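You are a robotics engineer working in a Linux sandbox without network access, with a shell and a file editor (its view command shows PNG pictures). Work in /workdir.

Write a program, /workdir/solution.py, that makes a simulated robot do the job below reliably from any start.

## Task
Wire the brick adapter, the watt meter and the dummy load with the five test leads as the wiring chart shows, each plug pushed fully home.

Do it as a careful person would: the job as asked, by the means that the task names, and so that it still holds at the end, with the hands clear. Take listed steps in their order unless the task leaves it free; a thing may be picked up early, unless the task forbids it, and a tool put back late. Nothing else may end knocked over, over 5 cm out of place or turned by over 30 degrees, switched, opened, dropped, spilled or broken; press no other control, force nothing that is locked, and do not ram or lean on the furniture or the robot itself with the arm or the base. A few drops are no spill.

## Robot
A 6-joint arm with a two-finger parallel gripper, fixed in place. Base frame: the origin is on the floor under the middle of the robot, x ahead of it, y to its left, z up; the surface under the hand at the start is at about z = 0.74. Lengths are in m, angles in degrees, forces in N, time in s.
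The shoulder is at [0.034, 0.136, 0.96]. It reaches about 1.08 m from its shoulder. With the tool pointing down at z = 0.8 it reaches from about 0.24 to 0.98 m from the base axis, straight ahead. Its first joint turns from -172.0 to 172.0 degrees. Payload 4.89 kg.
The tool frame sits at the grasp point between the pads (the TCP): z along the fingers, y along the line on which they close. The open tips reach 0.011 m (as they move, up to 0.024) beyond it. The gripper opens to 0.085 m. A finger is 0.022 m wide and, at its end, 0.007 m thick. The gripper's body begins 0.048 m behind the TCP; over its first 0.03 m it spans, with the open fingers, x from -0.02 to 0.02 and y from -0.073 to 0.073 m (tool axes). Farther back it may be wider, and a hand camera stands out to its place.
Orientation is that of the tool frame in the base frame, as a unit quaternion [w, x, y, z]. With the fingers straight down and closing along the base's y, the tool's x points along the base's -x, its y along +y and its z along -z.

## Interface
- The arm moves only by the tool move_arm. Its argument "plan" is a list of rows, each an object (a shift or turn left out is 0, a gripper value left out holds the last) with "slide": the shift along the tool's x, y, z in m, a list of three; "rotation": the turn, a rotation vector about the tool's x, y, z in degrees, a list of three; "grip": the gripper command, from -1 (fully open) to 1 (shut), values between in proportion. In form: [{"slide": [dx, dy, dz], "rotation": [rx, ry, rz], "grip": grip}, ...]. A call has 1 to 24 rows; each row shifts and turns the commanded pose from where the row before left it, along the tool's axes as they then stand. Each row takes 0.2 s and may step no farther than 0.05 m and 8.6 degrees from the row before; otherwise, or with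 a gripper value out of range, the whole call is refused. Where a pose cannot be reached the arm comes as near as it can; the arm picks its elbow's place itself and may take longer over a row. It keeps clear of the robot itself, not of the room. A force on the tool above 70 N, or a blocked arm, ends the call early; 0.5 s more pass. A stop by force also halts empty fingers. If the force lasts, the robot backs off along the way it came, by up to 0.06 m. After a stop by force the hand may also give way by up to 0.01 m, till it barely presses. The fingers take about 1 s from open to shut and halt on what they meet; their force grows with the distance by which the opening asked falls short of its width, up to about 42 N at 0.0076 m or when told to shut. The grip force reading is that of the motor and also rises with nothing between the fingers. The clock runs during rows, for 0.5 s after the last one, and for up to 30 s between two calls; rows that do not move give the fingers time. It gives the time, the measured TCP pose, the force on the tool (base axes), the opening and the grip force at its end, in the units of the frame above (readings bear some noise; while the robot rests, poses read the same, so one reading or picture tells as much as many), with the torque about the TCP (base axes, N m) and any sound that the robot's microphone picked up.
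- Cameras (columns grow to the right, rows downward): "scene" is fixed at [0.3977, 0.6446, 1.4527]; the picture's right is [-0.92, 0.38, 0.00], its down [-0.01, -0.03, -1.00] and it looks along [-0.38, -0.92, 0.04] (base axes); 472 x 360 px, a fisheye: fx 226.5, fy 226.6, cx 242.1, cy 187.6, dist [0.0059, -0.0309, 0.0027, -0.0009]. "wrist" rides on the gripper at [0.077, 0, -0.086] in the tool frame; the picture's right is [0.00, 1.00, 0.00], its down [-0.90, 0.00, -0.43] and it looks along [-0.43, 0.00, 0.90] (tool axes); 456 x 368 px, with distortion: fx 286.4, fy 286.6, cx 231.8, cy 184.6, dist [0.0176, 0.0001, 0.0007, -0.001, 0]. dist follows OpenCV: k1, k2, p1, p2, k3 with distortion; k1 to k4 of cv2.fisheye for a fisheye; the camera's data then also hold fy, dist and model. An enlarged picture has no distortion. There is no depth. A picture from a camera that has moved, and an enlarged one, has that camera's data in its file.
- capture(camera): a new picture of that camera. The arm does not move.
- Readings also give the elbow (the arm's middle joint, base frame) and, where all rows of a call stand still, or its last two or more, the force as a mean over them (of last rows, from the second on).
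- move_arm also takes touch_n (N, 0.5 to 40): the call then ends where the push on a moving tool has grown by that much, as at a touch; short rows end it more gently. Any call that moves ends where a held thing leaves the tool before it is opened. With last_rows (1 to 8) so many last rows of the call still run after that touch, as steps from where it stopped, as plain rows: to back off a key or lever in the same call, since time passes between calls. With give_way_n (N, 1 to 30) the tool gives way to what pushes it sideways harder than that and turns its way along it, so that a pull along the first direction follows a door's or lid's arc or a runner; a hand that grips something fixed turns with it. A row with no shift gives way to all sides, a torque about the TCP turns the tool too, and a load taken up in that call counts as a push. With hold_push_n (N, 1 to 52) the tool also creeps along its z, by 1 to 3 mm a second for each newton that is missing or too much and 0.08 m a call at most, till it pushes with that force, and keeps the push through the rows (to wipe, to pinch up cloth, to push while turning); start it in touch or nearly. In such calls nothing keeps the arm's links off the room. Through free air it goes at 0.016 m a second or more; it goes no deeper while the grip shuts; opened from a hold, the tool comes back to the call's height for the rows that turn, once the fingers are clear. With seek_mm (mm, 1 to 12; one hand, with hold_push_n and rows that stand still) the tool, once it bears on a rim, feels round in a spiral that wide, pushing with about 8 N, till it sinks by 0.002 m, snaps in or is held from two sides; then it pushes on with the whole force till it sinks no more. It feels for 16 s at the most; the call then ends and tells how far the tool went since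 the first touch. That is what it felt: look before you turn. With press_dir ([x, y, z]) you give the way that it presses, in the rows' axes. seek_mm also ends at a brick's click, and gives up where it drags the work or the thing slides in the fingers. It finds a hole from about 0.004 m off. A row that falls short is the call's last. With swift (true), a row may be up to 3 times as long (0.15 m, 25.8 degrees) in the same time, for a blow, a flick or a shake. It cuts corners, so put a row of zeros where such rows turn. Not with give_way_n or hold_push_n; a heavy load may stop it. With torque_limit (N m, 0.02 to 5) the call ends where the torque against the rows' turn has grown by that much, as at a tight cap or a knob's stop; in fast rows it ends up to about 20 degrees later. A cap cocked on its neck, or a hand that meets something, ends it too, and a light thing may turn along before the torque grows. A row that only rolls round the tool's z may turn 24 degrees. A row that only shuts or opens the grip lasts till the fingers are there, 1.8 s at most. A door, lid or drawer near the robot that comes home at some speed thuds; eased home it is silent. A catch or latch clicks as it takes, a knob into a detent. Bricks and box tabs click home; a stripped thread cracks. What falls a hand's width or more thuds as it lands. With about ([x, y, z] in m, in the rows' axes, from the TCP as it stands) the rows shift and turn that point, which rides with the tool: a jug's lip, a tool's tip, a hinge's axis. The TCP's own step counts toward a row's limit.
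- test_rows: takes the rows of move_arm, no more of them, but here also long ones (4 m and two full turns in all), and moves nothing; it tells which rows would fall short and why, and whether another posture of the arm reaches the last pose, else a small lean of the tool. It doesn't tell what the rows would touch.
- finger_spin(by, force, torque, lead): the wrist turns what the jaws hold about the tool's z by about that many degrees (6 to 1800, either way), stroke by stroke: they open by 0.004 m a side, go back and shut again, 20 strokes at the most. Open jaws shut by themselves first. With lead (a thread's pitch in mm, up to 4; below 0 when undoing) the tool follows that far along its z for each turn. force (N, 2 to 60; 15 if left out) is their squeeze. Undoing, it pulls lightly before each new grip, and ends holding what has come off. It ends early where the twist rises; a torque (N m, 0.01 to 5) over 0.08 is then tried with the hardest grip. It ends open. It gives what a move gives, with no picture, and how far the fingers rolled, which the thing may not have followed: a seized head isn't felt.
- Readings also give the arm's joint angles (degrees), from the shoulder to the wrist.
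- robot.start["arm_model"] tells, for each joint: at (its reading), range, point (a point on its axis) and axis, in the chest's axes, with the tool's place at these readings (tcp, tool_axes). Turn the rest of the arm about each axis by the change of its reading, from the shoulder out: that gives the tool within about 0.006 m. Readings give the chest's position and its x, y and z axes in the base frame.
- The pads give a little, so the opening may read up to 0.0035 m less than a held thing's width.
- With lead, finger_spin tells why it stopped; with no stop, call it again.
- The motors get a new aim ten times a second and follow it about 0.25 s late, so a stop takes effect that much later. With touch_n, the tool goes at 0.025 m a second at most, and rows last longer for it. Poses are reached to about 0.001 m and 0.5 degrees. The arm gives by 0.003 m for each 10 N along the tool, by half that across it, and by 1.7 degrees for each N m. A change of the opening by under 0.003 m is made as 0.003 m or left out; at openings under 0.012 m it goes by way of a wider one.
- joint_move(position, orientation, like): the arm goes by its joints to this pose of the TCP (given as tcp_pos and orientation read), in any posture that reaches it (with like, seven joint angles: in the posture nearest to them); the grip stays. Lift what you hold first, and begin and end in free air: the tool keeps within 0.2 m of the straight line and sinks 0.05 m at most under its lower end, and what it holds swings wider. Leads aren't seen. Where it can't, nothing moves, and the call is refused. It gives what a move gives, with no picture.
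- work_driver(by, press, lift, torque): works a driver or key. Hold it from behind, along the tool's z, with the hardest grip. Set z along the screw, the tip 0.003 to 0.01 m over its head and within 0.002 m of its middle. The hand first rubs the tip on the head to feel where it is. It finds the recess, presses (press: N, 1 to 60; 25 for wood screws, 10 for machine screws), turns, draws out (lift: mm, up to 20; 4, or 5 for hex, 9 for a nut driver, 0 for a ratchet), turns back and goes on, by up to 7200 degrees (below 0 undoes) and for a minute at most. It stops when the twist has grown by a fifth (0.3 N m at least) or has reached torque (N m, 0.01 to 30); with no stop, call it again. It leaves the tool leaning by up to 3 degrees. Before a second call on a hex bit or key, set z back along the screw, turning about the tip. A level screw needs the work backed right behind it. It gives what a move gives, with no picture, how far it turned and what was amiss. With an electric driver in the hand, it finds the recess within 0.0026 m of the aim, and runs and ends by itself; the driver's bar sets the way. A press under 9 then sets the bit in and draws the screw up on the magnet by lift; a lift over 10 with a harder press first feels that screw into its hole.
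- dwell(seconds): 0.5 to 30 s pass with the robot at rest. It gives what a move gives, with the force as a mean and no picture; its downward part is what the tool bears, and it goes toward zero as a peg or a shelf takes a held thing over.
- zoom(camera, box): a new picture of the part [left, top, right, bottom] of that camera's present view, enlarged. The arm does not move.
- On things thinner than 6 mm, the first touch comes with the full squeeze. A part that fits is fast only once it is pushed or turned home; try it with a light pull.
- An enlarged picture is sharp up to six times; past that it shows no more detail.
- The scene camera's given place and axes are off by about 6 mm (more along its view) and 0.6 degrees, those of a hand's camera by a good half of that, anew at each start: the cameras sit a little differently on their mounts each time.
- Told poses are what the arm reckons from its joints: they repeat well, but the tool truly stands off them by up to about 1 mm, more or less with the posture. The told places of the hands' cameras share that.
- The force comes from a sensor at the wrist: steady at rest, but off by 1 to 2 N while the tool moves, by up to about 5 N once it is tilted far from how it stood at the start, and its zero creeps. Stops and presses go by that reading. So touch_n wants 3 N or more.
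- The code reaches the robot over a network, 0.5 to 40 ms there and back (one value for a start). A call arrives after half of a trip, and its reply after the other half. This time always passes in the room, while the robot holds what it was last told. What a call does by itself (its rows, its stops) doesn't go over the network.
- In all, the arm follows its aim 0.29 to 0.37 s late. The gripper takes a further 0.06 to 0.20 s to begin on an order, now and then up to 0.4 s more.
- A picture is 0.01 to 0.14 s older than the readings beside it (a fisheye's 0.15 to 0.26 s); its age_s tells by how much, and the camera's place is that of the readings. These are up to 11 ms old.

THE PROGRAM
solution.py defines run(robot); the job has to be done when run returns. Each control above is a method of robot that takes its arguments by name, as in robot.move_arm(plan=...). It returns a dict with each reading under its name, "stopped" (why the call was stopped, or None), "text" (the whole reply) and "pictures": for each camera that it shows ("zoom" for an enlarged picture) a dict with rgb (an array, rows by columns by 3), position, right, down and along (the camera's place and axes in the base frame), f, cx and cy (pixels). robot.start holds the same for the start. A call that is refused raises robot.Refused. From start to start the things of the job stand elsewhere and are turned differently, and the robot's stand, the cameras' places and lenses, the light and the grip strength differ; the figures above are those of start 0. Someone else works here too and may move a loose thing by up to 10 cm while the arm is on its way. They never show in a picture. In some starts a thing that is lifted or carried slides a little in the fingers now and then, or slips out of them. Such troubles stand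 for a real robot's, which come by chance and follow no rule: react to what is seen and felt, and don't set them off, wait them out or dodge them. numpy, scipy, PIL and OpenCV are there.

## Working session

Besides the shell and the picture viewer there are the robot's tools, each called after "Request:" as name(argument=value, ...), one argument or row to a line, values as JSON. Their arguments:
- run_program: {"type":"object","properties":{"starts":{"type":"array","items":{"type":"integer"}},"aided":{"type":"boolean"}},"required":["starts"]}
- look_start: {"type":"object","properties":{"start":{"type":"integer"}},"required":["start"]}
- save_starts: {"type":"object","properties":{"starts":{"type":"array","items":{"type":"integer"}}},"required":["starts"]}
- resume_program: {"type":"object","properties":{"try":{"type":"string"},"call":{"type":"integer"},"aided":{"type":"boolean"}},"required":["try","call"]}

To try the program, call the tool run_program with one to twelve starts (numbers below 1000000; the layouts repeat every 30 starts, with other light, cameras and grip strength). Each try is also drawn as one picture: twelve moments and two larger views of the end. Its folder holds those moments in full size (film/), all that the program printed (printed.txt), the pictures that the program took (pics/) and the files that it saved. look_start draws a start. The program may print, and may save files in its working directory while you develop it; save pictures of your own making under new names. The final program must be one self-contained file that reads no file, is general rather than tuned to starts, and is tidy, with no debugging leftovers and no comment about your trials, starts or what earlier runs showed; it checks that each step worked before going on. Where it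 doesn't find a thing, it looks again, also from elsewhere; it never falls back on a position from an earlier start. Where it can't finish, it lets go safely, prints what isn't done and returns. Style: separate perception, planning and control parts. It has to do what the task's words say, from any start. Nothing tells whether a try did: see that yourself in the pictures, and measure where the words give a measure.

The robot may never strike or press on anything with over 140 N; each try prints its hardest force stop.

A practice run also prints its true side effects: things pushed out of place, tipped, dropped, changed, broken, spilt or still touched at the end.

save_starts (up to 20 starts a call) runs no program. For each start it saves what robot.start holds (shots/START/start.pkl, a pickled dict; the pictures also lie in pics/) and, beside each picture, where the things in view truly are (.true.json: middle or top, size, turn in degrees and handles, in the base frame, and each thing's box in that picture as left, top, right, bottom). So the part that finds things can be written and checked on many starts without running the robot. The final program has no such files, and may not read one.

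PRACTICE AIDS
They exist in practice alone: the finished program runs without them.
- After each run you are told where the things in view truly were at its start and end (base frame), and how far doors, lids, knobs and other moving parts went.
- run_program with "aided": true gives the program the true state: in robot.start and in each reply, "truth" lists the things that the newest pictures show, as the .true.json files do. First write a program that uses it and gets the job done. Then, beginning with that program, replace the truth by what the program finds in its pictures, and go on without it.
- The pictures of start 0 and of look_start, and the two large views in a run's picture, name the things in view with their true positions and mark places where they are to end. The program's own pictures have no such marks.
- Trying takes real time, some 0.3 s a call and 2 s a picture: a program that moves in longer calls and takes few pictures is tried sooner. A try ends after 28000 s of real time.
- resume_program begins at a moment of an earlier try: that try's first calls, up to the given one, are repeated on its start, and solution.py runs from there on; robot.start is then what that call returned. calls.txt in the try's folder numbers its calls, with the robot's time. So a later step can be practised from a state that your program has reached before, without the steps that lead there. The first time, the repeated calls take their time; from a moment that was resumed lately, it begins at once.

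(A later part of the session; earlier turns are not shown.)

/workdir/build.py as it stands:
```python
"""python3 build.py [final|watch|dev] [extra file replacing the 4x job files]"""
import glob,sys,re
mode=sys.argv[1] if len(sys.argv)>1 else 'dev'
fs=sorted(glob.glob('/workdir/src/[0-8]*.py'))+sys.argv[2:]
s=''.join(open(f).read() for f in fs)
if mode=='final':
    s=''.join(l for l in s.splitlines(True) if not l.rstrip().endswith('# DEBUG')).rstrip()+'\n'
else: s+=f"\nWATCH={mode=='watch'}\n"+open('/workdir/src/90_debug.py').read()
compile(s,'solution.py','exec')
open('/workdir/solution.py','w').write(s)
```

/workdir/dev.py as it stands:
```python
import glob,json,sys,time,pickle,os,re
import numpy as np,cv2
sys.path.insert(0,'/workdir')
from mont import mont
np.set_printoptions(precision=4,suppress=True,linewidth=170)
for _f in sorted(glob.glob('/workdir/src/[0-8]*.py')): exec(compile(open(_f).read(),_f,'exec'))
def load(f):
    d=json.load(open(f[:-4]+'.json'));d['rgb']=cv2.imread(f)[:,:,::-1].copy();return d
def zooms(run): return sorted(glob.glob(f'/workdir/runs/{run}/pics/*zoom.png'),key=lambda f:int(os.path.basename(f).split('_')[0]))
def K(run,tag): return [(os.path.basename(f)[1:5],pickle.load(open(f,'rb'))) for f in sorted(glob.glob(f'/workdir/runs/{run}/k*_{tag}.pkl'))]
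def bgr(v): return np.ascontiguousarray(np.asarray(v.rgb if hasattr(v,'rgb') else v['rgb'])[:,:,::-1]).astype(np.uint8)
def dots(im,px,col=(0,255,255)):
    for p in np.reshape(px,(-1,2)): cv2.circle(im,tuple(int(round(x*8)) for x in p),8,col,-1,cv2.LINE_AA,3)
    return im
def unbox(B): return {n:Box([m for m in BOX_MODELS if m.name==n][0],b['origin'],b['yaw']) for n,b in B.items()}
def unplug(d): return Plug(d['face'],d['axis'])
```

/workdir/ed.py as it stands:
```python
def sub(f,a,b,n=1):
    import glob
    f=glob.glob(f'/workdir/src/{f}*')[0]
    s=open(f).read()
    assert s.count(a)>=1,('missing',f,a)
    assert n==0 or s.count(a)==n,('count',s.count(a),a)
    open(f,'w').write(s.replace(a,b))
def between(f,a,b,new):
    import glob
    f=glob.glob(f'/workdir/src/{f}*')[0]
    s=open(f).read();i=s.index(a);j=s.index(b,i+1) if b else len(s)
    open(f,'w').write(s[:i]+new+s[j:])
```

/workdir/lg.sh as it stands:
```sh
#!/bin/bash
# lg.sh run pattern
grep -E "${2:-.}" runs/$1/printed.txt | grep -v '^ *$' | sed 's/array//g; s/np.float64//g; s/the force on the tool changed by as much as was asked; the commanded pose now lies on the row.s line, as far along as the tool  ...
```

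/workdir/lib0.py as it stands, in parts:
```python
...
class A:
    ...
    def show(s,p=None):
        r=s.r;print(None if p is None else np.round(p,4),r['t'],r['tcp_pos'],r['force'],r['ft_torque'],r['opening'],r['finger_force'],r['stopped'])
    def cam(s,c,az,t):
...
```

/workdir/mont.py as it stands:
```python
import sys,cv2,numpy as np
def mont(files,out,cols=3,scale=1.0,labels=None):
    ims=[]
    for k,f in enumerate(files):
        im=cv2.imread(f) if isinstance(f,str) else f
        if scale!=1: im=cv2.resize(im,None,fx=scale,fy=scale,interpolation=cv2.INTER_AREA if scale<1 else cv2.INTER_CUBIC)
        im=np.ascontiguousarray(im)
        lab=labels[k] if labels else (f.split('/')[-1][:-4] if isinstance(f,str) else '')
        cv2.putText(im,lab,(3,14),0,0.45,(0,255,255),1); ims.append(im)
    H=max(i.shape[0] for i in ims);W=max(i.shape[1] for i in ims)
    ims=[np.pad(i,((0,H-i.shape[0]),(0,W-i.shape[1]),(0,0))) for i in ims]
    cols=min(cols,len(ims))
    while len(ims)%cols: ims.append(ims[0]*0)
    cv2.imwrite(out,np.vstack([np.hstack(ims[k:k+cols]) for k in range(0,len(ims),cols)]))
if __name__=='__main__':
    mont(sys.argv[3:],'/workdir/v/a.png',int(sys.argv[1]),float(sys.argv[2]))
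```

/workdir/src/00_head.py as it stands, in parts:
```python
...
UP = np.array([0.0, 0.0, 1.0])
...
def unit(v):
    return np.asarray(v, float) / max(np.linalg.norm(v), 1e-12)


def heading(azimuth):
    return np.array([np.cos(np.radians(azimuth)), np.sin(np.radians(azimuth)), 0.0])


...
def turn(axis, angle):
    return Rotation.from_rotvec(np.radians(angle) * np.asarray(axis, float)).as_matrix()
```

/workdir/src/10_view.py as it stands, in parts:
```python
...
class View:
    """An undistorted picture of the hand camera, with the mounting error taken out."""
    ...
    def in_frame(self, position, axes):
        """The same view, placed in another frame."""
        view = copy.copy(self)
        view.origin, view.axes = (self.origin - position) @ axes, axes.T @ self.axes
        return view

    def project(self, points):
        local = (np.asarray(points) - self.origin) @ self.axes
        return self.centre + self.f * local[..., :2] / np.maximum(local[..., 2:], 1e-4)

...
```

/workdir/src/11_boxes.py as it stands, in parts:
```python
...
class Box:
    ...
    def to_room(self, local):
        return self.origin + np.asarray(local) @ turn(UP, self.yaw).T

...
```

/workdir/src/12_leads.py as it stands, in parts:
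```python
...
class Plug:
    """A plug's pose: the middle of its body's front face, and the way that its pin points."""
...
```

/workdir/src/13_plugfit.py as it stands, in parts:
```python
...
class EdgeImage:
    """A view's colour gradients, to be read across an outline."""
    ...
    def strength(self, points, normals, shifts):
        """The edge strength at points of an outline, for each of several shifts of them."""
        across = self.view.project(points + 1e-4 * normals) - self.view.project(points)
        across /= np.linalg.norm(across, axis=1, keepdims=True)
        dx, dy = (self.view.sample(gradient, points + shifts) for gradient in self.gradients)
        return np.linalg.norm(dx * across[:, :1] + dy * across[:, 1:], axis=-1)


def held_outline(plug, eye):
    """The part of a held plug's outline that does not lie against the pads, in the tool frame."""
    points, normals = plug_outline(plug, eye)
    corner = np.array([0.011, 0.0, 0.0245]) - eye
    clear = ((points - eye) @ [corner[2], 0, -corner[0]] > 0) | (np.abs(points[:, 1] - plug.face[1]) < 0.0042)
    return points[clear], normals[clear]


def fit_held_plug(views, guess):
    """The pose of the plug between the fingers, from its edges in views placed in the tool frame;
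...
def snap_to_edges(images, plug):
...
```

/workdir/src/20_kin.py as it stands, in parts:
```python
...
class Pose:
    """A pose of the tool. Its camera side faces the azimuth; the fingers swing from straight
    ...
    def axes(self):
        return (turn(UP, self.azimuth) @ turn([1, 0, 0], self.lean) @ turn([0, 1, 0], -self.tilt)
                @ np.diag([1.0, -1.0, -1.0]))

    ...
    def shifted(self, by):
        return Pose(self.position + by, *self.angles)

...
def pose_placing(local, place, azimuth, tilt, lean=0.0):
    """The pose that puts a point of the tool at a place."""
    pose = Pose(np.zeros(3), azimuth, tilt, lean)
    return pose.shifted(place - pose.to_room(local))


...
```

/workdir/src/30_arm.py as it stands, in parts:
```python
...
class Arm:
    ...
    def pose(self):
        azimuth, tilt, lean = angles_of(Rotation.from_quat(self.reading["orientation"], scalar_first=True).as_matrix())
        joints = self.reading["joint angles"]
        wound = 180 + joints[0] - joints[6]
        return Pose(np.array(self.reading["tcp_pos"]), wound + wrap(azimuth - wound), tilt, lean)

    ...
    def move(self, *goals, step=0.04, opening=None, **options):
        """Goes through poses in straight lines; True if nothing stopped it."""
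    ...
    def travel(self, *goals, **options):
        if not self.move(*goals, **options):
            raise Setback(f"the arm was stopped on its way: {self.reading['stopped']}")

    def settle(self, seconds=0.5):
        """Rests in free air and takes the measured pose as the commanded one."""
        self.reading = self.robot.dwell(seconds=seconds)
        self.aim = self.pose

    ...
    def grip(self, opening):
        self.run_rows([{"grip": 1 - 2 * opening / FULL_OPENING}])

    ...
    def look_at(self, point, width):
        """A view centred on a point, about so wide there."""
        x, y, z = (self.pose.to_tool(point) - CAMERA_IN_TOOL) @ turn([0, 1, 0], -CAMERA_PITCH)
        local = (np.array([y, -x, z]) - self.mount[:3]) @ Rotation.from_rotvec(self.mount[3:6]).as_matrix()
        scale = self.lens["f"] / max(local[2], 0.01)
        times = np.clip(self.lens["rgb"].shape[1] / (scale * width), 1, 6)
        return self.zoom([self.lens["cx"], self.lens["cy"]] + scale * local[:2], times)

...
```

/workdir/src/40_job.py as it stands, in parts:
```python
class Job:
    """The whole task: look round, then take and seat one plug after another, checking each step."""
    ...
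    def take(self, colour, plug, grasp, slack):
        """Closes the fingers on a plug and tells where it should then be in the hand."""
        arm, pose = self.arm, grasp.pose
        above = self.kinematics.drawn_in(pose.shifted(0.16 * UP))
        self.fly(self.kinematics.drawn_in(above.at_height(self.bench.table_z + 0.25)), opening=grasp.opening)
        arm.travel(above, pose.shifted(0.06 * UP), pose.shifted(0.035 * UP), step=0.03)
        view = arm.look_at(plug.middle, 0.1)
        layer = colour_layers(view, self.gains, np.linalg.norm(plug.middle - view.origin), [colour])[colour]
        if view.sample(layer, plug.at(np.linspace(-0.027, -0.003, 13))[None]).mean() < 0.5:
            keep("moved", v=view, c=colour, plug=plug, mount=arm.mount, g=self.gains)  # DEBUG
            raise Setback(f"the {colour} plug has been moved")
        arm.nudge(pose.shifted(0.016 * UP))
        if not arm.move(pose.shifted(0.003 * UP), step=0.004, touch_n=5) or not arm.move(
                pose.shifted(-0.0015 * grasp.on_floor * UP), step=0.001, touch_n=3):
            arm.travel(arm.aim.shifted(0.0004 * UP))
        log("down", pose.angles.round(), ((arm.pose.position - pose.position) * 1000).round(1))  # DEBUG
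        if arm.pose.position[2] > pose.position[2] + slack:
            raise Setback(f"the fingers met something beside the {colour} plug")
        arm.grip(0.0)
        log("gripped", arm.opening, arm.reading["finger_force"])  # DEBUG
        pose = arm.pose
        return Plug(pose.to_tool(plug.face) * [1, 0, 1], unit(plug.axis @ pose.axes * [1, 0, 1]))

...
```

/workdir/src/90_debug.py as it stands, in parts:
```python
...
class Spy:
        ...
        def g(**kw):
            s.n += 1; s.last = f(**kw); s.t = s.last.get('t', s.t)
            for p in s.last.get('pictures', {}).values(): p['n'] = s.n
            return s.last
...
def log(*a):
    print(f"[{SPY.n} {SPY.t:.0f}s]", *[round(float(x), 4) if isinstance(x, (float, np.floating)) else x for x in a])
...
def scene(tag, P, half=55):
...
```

View /workdir/v/a.png

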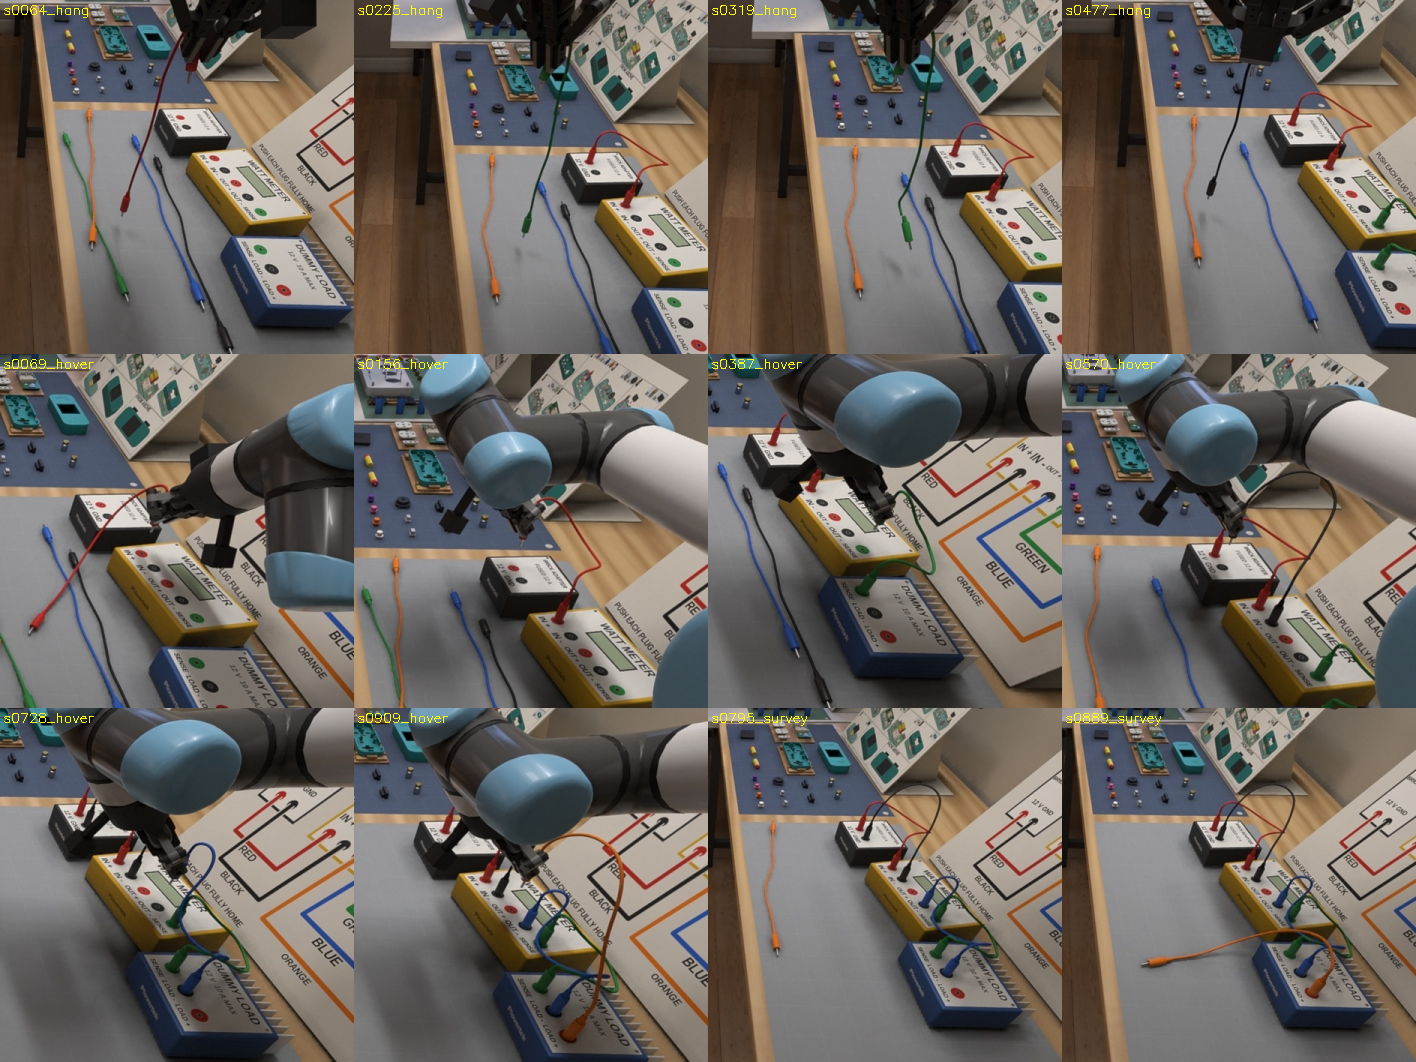

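```bash
cd /workdir && python3 - <<'E'
exec(open('dev.py').read())
k=dict(K('009_start10','touch'))['0103']
print(repr(k['S']),k['held'],repr(k['mount']*1000),k['P'],k['g'])
E
cat > e3.py <<'E'


def run(robot):
    job = Job(robot); arm = job.arm
    arm.mount = np.array([-1.2642, -0.7319, -3.7051, -1.3191, -2.315, -1.9632, -1.0757]) / 1000
    arm.settle()
    P = arm.pose
    free = arm.force - [0, 0, 2.5]
    tip = P.to_room([0.01575, 0.001, 0.05019]); S = tip + [0, 0, 0.0038]
    def rep(tag):
        log(tag, ((arm.pose.position - P.position) * 1000).round(1), arm.force - free, arm.reading["ft_torque"], arm.opening, arm.reading["finger_force"], {k: v for k, v in arm.reading.items() if k not in robot.start})
    arm.move(P.shifted(-0.009 * UP), step=0.002); rep("in")
    arm.move(arm.pose.shifted(0.001 * UP), step=0.002); rep("ease")
    arm.grip(0.02); arm.settle(1.0); rep("open"); arm.look_at(S + .02 * UP, .08); scene("a", S + .03 * UP, 40)
    tipc = np.array([0, 0, 0.024])
    G = pose_placing(tipc, S + (0.006 + 0.030 + 0.004) * UP, P.azimuth, -15)
    arm.travel(arm.aim.shifted(0.02 * UP), G.shifted(0.01 * UP), G, step=0.01)
    arm.look_at(S + .02 * UP, .08); scene("b", S + .03 * UP, 40)
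    arm.grip(0.0); arm.settle(); P = arm.pose; free = arm.force; rep("shut")
    arm.look_at(S + .02 * UP, .08)
    for k in range(14):
        arm.move(arm.aim.shifted(-0.003 * UP), step=0.002); rep("push")
        if (arm.force - free)[2] > 45: break
    arm.look_at(S + .02 * UP, .08); scene("c", S + .03 * UP, 40)
    arm.move(arm.pose, step=0.004); rep("ease")
    arm.grip(0.02); rep("open")
    arm.travel(arm.aim.shifted(-0.04 * arm.aim.axes[:, 2] + .02 * heading(P.azimuth)), step=0.012)
    arm.look_at(S + .02 * UP, .08); scene("d", S + .03 * UP, 40)
E
python3 build.py watch e3.py
```

```text
array([0.8563, 0.1016, 0.7881]) {'face': array([0.0071, 0.001 , 0.0392]), 'axis': array([ 0.6151, -0.0034,  0.7884])} array([-1.2642, -0.7319, -3.7051, -1.3191, -2.315 , -1.9632, -1.0757]) {'position': array([0.8389, 0.1003, 0.8336]), 'azimuth': np.float64(180.11242035826461), 'tilt': np.float64(-38.17480773656787), 'lean': np.float64(-0.32488083127042183)} [0.9945 1.     1.0197]
```

Request:
resume_program(
  try="009_start10",
  call=102,
)

```text
start 10: the program ran to its end; ended at 123 s after 35 calls; force stops 0; side effects: none; picture: runs/010_start10/film.png
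truly, at the start (base frame, m): red test lead middle [0.768, 0.26, 0.743]; red banana plug middle [0.955, 0.26, 0.746], turned 90.0 degrees; red banana plug middle [0.581, 0.26, 0.746], turned 90.0 degrees; black test lead middle [0.704, 0.187, 0.743]; black banana plug middle [0.891, 0.185, 0.746], turned 89.0 degrees; black banana plug middle [0.517, 0.19, 0.746], turned 89.0 degrees; orange test lead middle [0.877, 0.318, 0.743]; orange banana plug middle [1.063, 0.297, 0.746], turned 83.0 degrees; orange banana plug middle [0.692, 0.343, 0.746], turned 79.0 degrees; blue test lead middle [0.775, 0.208, 0.743]; blue banana plug middle [0.962, 0.213, 0.746], turned 91.0 degrees; blue banana plug middle [0.588, 0.204, 0.746], turned 91.0 degrees; green test lead middle [0.781, 0.336, 0.743]; green banana plug middle [0.966, 0.359, 0.746], turned 97.0 degrees; green banana plug middle [0.595, 0.312, 0.746], turned 97.0 degrees; dummy load middle [0.604, 0.077, 0.765], turned -179.0 degrees
truly, at the end (base frame, m): red test lead middle [0.86, 0.17, 0.782]; red banana plug middle [0.742, 0.276, 0.746], turned 55.0 degrees; red banana plug middle [0.856, 0.1, 0.802], turned 113.0 degrees; black test lead middle [0.704, 0.187, 0.743]; black banana plug middle [0.891, 0.185, 0.746], turned 89.0 degrees; black banana plug middle [0.517, 0.19, 0.746], turned 89.0 degrees; orange test lead middle [0.877, 0.318, 0.743]; orange banana plug middle [1.063, 0.297, 0.746], turned 83.0 degrees; blue test lead middle [0.775, 0.208, 0.743]; blue banana plug middle [0.962, 0.213, 0.746], turned 91.0 degrees; blue banana plug middle [0.588, 0.204, 0.746], turned 91.0 degrees; green test lead middle [0.781, 0.336, 0.743]; green banana plug middle [0.595, 0.312, 0.746], turned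 97.0 degrees; watt meter middle [0.791, 0.066, 0.764], turned -170.0 degrees; brick adapter middle [0.972, 0.101, 0.765], turned -176.0 degrees; wiring chart middle [0.746, -0.128, 0.873], turned -178.0 degrees
'}
[20 108s] push [ 0.3 -0.5 -5.2] [-0.7 -0.7 15.1] [0.05, -0.11, 0.03] 0.0059 33.4 {}
[21 109s] push [ 0.2 -0.6 -5.2] [-1.9 -0.7 20.1] [0.03, -0.11, 0.02] 0.0059 32.6 {}
[22 110s] push [ 0.2 -0.5 -5.2] [-3.1 -2.4 25.6] [-0.04, -0.06, 0.01] 0.0059 33.5 {}
[23 111s] push [ 0.4 -0.5 -6.2] [-3.6 -2.  29.1] [-0.07, -0.04, 0.0] 0.0065 33.4 {}
[24 112s] push [ 0.8 -0.8 -8.2] [-3.5 -2.2 29.3] [-0.06, -0.07, 0.01] 0.0067 34.0 {}
[25 113s] push [ 0.8 -0.8 -8.6] [-3.2 -2.3 34.1] [-0.03, -0.09, 0.03] 0.0067 34.0 {}
[26 114s] push [ 0.8 -0.6 -8.9] [-4.3 -2.3 39.4] [-0.04, -0.1, 0.03] 0.0067 34.0 {}
[27 115s] push [ 0.7 -0.6 -9.1] [-5.8 -2.1 44.9] [-0.05, -0.11, 0.02] 0.0067 34.1 {}
[28 116s] push [ 0.7 -0.6 -9.1] [-6.5 -2.3 48.3] [-0.03, -0.06, 0.03] 0.0067 34.5 {}
[31 119s] ease [ 0.1 -0.9 -8.5] [-0.1 -0.5 -1. ] [-0.02, 0.09, 0.03] 0.0067 34.1 {}
[32 121s] open [ 0.1 -1.1 -7.2] [ 0.3 -0.5 -0.3] [-0.03, -0.05, 0.01] 0.02 0.1 {'mean force': [-0.55, -0.06, -0.42]}
                                                                                                                                                                                                                                                                                                                                                                                                                                                                                                                                                                                                                                                                                                                                                                                                                                                                                                                                                                                                                                                                                                                                                                                                                                                                       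                                                                                                                                                                                                                                                                                     
[35 123s] real 32.9222 cpu 0.6136
```

```bash
cd /workdir && ./lg.sh 010_start10 | head -12; python3 mont.py 5 0.6 runs/010_start10/pics/*zoom.png
```

```text
[3 94s] in [-0.2 0.1 -6. ] [-0.4 -0.1 9.4] [0.03, -0.14, 0.07] 0.0111 35.0 {}
[4 96s] ease [-0.2 0.1 -6. ] [ 0.5 -0.2 1.3] [0.02, -0.01, 0.08] 0.0111 34.6 {}
[6 98s] open [-0.2 0.1 -6.1] [-0.4 -0.1 -0.2] [0.01, 0.02, 0.06] 0.02 0.0 {'mean force': [-0.56, -0.33, 0.92]}
[14 103s] shut [0. 0. 0.] [0. 0. 0.] [-0.01, -0.05, 0.02] 0.0059 33.6 {'mean force': [-0.79, 0.51, 0.64]}
[16 104s] push [0. 0. 0.] [-1.1 -0.7 5.2] [0.04, -0.01, 0.03] 0.0059 33.0 {}
[17 105s] push [ 0.4 -0.1 -0.1] [-1. -0.4 8.6] [-0.02, -0.01, 0.02] 0.0059 33.3 {}
[18 106s] push [ 0.8 -0.3 -0.7] [-0.6 -0.3 12.7] [-0.01, -0.07, 0.02] 0.0059 33.3 {}
[19 107s] push [ 0.5 -0.4 -5.1] [ 0. -1. 10.1] [0.04, -0.1, 0.03] 0.0059 33.2 {'heard': 'snap'}
[20 108s] push [ 0.3 -0.5 -5.2] [-0.7 -0.7 15.1] [0.05, -0.11, 0.03] 0.0059 33.4 {}
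[21 109s] push [ 0.2 -0.6 -5.2] [-1.9 -0.7 20.1] [0.03, -0.11, 0.02] 0.0059 32.6 {}
[22 110s] push [ 0.2 -0.5 -5.2] [-3.1 -2.4 25.6] [-0.04, -0.06, 0.01] 0.0059 33.5 {}
[23 111s] push [ 0.4 -0.5 -6.2] [-3.6 -2. 29.1] [-0.07, -0.04, 0.0] 0.0065 33.4 {}
```

View /workdir/v/a.png

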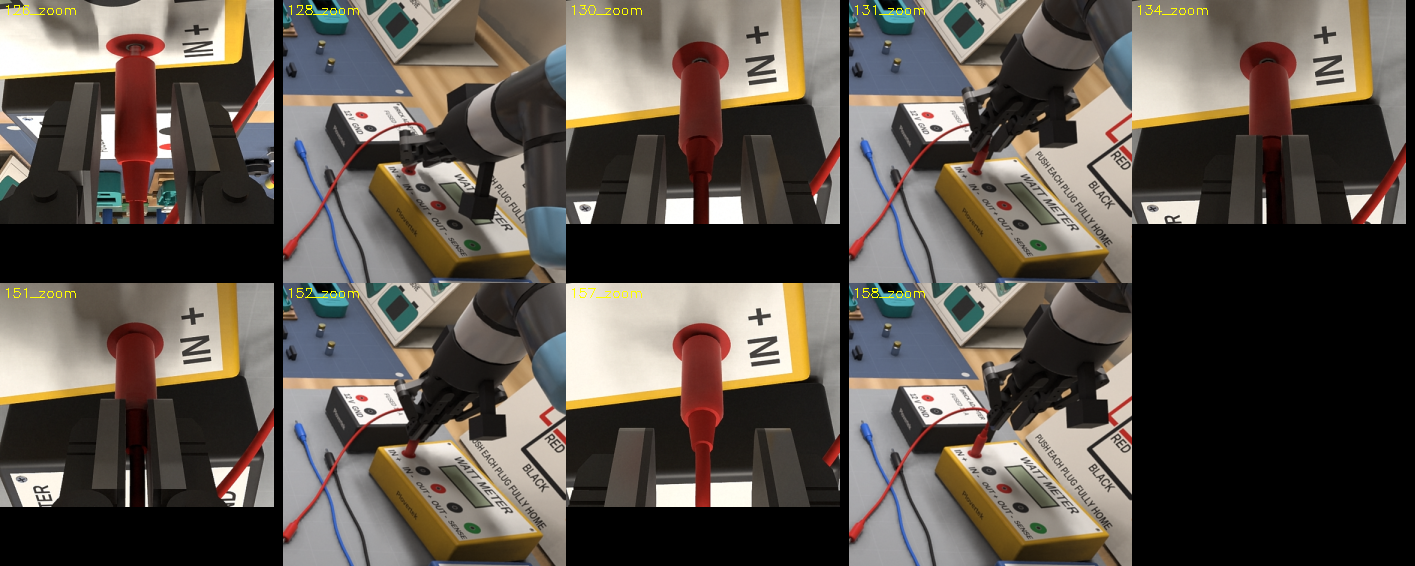

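```bash
cd /workdir && cat > t5.py <<'E'
exec(open('dev.py').read())
run=sys.argv[1]; sel=sys.argv[2:]
ims=[];labs=[]
for n,k in K(run,'hand'):
    if sel and n not in sel: continue
    P=Pose(**k['P']);V=[View(v,k['mount']).in_frame(P.position,P.axes) for v in k['V']];g=unplug(k['held'])
    t=time.time();h,s=fit_held_plug(V,g)
    print(n,k['c'],(g.tip*1000).round(1),(h.tip*1000).round(1),round(s,2),round(time.time()-t,1))
    for v in V:
        ims.append(dots(bgr(v),v.project(held_outline(h,v.origin)[0])));labs.append(f'{n} {s:.2f}')
mont(ims[:18],'v/a.png',3 if len(ims)<10 else 6,1 if len(ims)<10 else .52,labs)
E
python3 t5.py 009_start10 0327 0485 0666
```

```text
0327 green [16.2 -0.  47.8] [19.1  1.5 41.5] 0.6 1.4
0485 black [19.8  0.  42.2] [21.4  1.8 43.3] 0.65 1.4
0666 blue [19.  -0.  44.8] [20.2  1.6 46.2] 0.59 1.3
```

View /workdir/v/a.png

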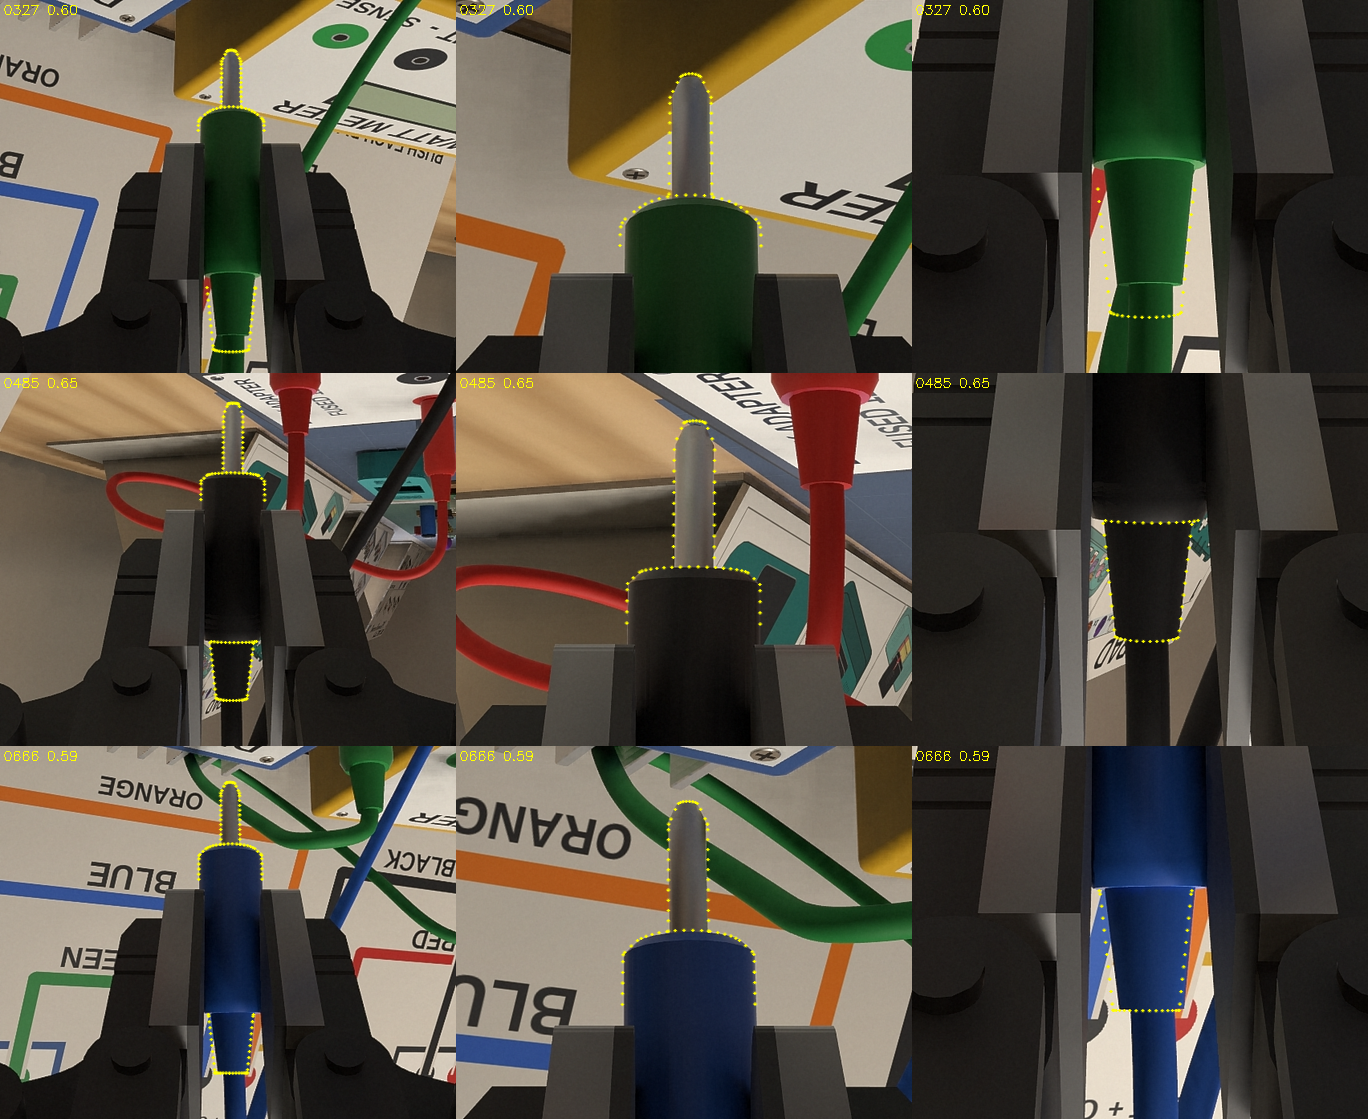

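```bash
cd /workdir && python3 - <<'E'
exec(open('dev.py').read())
for n,k in K('009_start10','hand')[:60:6]+[x for x in K('009_start10','hand') if x[0] in('0327','0666')]:
    P=Pose(**k['P']);V=[View(v).in_frame(P.position,P.axes) for v in k['V']]
    print(n,[((v.origin*1000).round(2).tolist(),Rotation.from_matrix(v.axes).as_euler('zyx',degrees=True).round(3).tolist()) for v in V])
print(k['V'][0]['position'],k['V'][0]['right'],k['V'][0]['along'],k['V'][0].keys())
for i in range(0,30,3):
    s=pickle.load(open(f'shots/{i}/start.pkl','rb'));R=Rotation.from_quat(s['orientation'],scalar_first=True).as_matrix()
    v=View(s['pictures']['wrist']).in_frame(np.array(s['tcp_pos']),R);print(i,s['orientation'],(v.origin*1000).round(2),Rotation.from_matrix(v.axes).as_euler('zyx',degrees=True).round(3))
E
```

```text
0072 [([76.44, 0.82, -85.11], [90.061, -25.461, 0.129]), ([76.44, 0.82, -85.11], [90.061, -25.461, 0.129]), ([76.44, 0.82, -85.11], [90.061, -25.461, 0.129])]
0233 [([77.19, 0.99, -85.49], [90.043, -25.47, 0.012]), ([77.19, 0.99, -85.49], [90.043, -25.47, 0.012]), ([77.19, 0.99, -85.49], [90.043, -25.47, 0.012])]
0327 [([76.92, 1.15, -85.79], [90.09, -25.456, 0.087]), ([76.92, 1.15, -85.79], [90.088, -25.456, 0.088]), ([76.92, 1.15, -85.79], [90.088, -25.456, 0.088])]
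0502 [([76.93, 1.29, -85.44], [90.101, -25.498, 0.179]), ([76.93, 1.29, -85.44], [90.101, -25.498, 0.179]), ([76.93, 1.29, -85.44], [90.101, -25.498, 0.179])]
0666 [([77.08, 1.52, -85.91], [90.149, -25.464, 0.113]), ([77.08, 1.52, -85.91], [90.149, -25.464, 0.113]), ([77.08, 1.52, -85.91], [90.149, -25.464, 0.113])]
0826 [([76.89, 1.13, -85.26], [90.096, -25.48, 0.063]), ([76.89, 1.13, -85.26], [90.096, -25.48, 0.063]), ([76.89, 1.13, -85.26], [90.098, -25.48, 0.062])]
0929 [([77.32, 1.37, -85.83], [90.088, -25.441, 0.085]), ([77.32, 1.37, -85.83], [90.088, -25.441, 0.085]), ([77.32, 1.37, -85.83], [90.088, -25.441, 0.085])]
0327 [([76.92, 1.15, -85.79], [90.09, -25.456, 0.087]), ([76.92, 1.15, -85.79], [90.088, -25.456, 0.088]), ([76.92, 1.15, -85.79], [90.088, -25.456, 0.088])]
0666 [([77.08, 1.52, -85.91], [90.149, -25.464, 0.113]), ([77.08, 1.52, -85.91], [90.149, -25.464, 0.113]), ([77.08, 1.52, -85.91], [90.149, -25.464, 0.113])]
[0.5362 0.2285 0.881 ] [ 0.865   0.5019 -0.0005] [ 0.4757 -0.82   -0.3185] dict_keys(['position', 'right', 'down', 'along', 'f', 'cx', 'cy', 'age_s', 'rgb', 'n'])
0 [-0.002, -0.002, 1.0, 0.0] [ 75.85  -0.8  -85.5 ] [ 89.991 -25.545   0.039]
3 [0.0, -0.001, 1.0, 0.0] [ 77.1    1.75 -85.5 ] [ 90.134 -25.443   0.089]
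6 [0.001, 0.0, 1.0, 0.0] [ 75.43   0.   -85.55] [ 90.079 -25.428   0.056]
9 [0.0, 0.0, 1.0, 0.0] [ 76.    1.7 -85.4] [ 90.067 -25.497   0.03 ]
12 [0.0, 0.0, 1.0, 0.0] [ 76.1  -1.6 -85.4] [ 90.162 -25.478   0.161]
15 [0.0, 0.0, 1.0, 0.0] [ 78.3   0.9 -85.4] [ 90.05  -25.417   0.105]
18 [-0.001, 0.0, 1.0, 0.0] [ 75.87  -0.8  -85.55] [ 90.078 -25.488  -0.013]
21 [0.0, 0.0, 1.0, 0.0] [ 78.1  -1.2 -85.1] [ 90.022 -25.371  -0.049]
24 [0.0, 0.0, 1.0, 0.0] [ 78.    1.3 -85.1] [ 90.048 -25.481   0.024]
27 [0.001, -0.003, 1.0, 0.0] [ 77.04  -1.44 -85.35] [ 90.156 -25.386   0.073]
```

```bash
cd /workdir && python3 - <<'E'
from ed import *
between('13','def fit_held_plug','def snap_to_edges','''def fit_held_plug(views, guess):
    """The pose of the plug between the fingers, from its edges in views placed in the tool frame;
    and the share of its outline that was found."""
    eye, across = views[0].origin, np.array([0.0, 1.0, 0.0])
    distance = np.linalg.norm(guess.face - eye)
    coarse, fine = EdgeImage(views[0], distance, 0.0002), [EdgeImage(view, distance, 0.0001) for view in views]
    depth = unit((guess.face - eye) * [1, 0, 1])

    def best_places(plugs, backs, sides):
        shifts = np.array(list(itertools.product(np.arange(-0.012, 0.0121, 0.0003), backs, sides)))
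        shifts = shifts @ np.array([np.cross(across, depth), depth, across])
        found = []
        for plug in plugs:
            points, normals = held_outline(plug, eye)
            weight = 0.4 + np.abs(normals @ plug.axis)
            worth = np.tanh(coarse.strength(points, normals, shifts[:, None]) / 12) @ weight / weight.sum()
            found.append((worth.max(), Plug(plug.face + shifts[worth.argmax()], plug.axis)))
        return [plug for _, plug in sorted(found, key=lambda item: -item[0])]

    skewed = [Plug(guess.face, unit(guess.axis + skew * across)) for skew in np.linspace(-0.045, 0.045, 7)]
    centred = best_places(skewed, (-0.003, 0.0, 0.003), np.arange(-0.003, 0.0031, 0.0003))[0]
    face = guess.face + across * (centred.face - guess.face)
    pitched = [Plug(face, turn(across, pitch) @ centred.axis) for pitch in range(-32, 33, 4)]
    starts = best_places(pitched, np.arange(-0.009, 0.01, 0.0015), (-0.0003, 0.0, 0.0003))[:6]
    return max((snap_to_edges(fine, plug) for plug in starts + [centred, guess]), key=lambda fit: fit[1])


''')
E
python3 t5.py 009_start10
```

```text
0072 red [16.3  0.  47.3] [16.1  1.  50.2] 0.86 1.4
0078 red [16.1  1.  50.2] [15.6  1.2 50.1] 0.81 1.4
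0089 red [15.6  1.2 50.1] [15.9  1.  50.2] 0.78 1.5
0098 red [15.9  1.  50.2] [15.7  1.  50.2] 0.76 1.5
0159 red [16.4  0.  47.6] [16.1  1.  48.6] 0.82 1.4
0165 red [16.8  0.9 48.1] [16.1  1.1 48.5] 0.83 1.4
0233 green [16.1  0.  47.2] [17.3  1.3 49.1] 0.87 1.4
0239 green [17.3  1.3 49.1] [17.1  1.5 49.2] 0.76 1.5
0248 green [17.1  1.5 49.2] [17.1  1.2 48.8] 0.77 1.5
0259 green [17.1  1.2 48.9] [16.9  1.3 49.1] 0.75 1.4
0270 green [16.9  1.3 49.1] [16.8  1.6 48.8] 0.75 1.5
0281 green [16.8  1.6 48.8] [17.2  1.7 48.9] 0.72 1.5
0327 green [16.2 -0.  47.8] [16.   1.6 48.2] 0.83 1.4
0333 green [19.1  1.5 41.5] [15.6  1.7 48.4] 0.7 1.4
0390 green [16.3 -0.  47.6] [17.   0.5 47.9] 0.85 1.4
0396 green [17.   0.5 47.9] [17.4  0.7 48.2] 0.85 1.4
0485 black [19.8  0.  42.2] [21.4  1.8 43.3] 0.65 1.5
0491 black [21.4  1.8 43.3] [20.4  1.5 44.4] 0.68 1.5
0502 black [20.4  1.5 44.5] [20.9  1.9 43.9] 0.73 1.5
0511 black [20.9  1.9 43.9] [21.1  1.6 44. ] 0.7 1.6
0573 black [16.4  0.  47. ] [17.2  1.1 47.9] 0.84 1.4
0579 black [17.2  1.1 47.9] [17.3  1.4 47.9] 0.83 1.4
0590 black [17.3  1.4 47.9] [17.5  1.3 47.7] 0.78 1.4
0600 black [17.5  1.3 47.7] [17.4  1.5 47.5] 0.78 1.4
0666 blue [19.  -0.  44.8] [20.2  1.5 46.3] 0.85 1.4
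0672 blue [20.2  1.6 46.2] [20.3  1.1 46.5] 0.76 1.4
0731 blue [16.   0.  46.7] [15.5  2.2 46.1] 0.84 1.3
0737 blue [19.4  2.  38.1] [15.9  2.  46.1] 0.84 1.2
0748 blue [15.9  2.  46.1] [15.7  1.7 46.4] 0.83 1.4
0759 blue [15.7  1.7 46.4] [15.4  2.  46.4] 0.78 1.3
0826 orange [16.8  0.  47.3] [16.2  1.4 47.5] 0.82 1.4
0832 orange [15.9  1.5 48.2] [15.9  1.4 47.3] 0.79 1.4
0842 orange [15.9  1.4 47.3] [15.5  1.7 47.6] 0.79 1.4
0853 orange [15.6  1.7 47.6] [15.7  1.7 47.4] 0.76 1.4
0912 orange [16.4  0.  47.3] [16.7  1.  47.1] 0.84 1.4
0918 orange [16.7  1.  47.1] [16.9  1.  47.3] 0.77 1.4
0929 orange [16.9  1.  47.3] [16.7  1.3 47.4] 0.8 1.5
0940 orange [16.7  1.3 47.4] [16.8  1.3 47.4] 0.73 1.5
0949 orange [17.4  1.2 46.2] [16.7  1.4 47.4] 0.75 1.4
0960 orange [16.7  1.4 47.4] [16.8  1.1 47. ] 0.8 1.4
```

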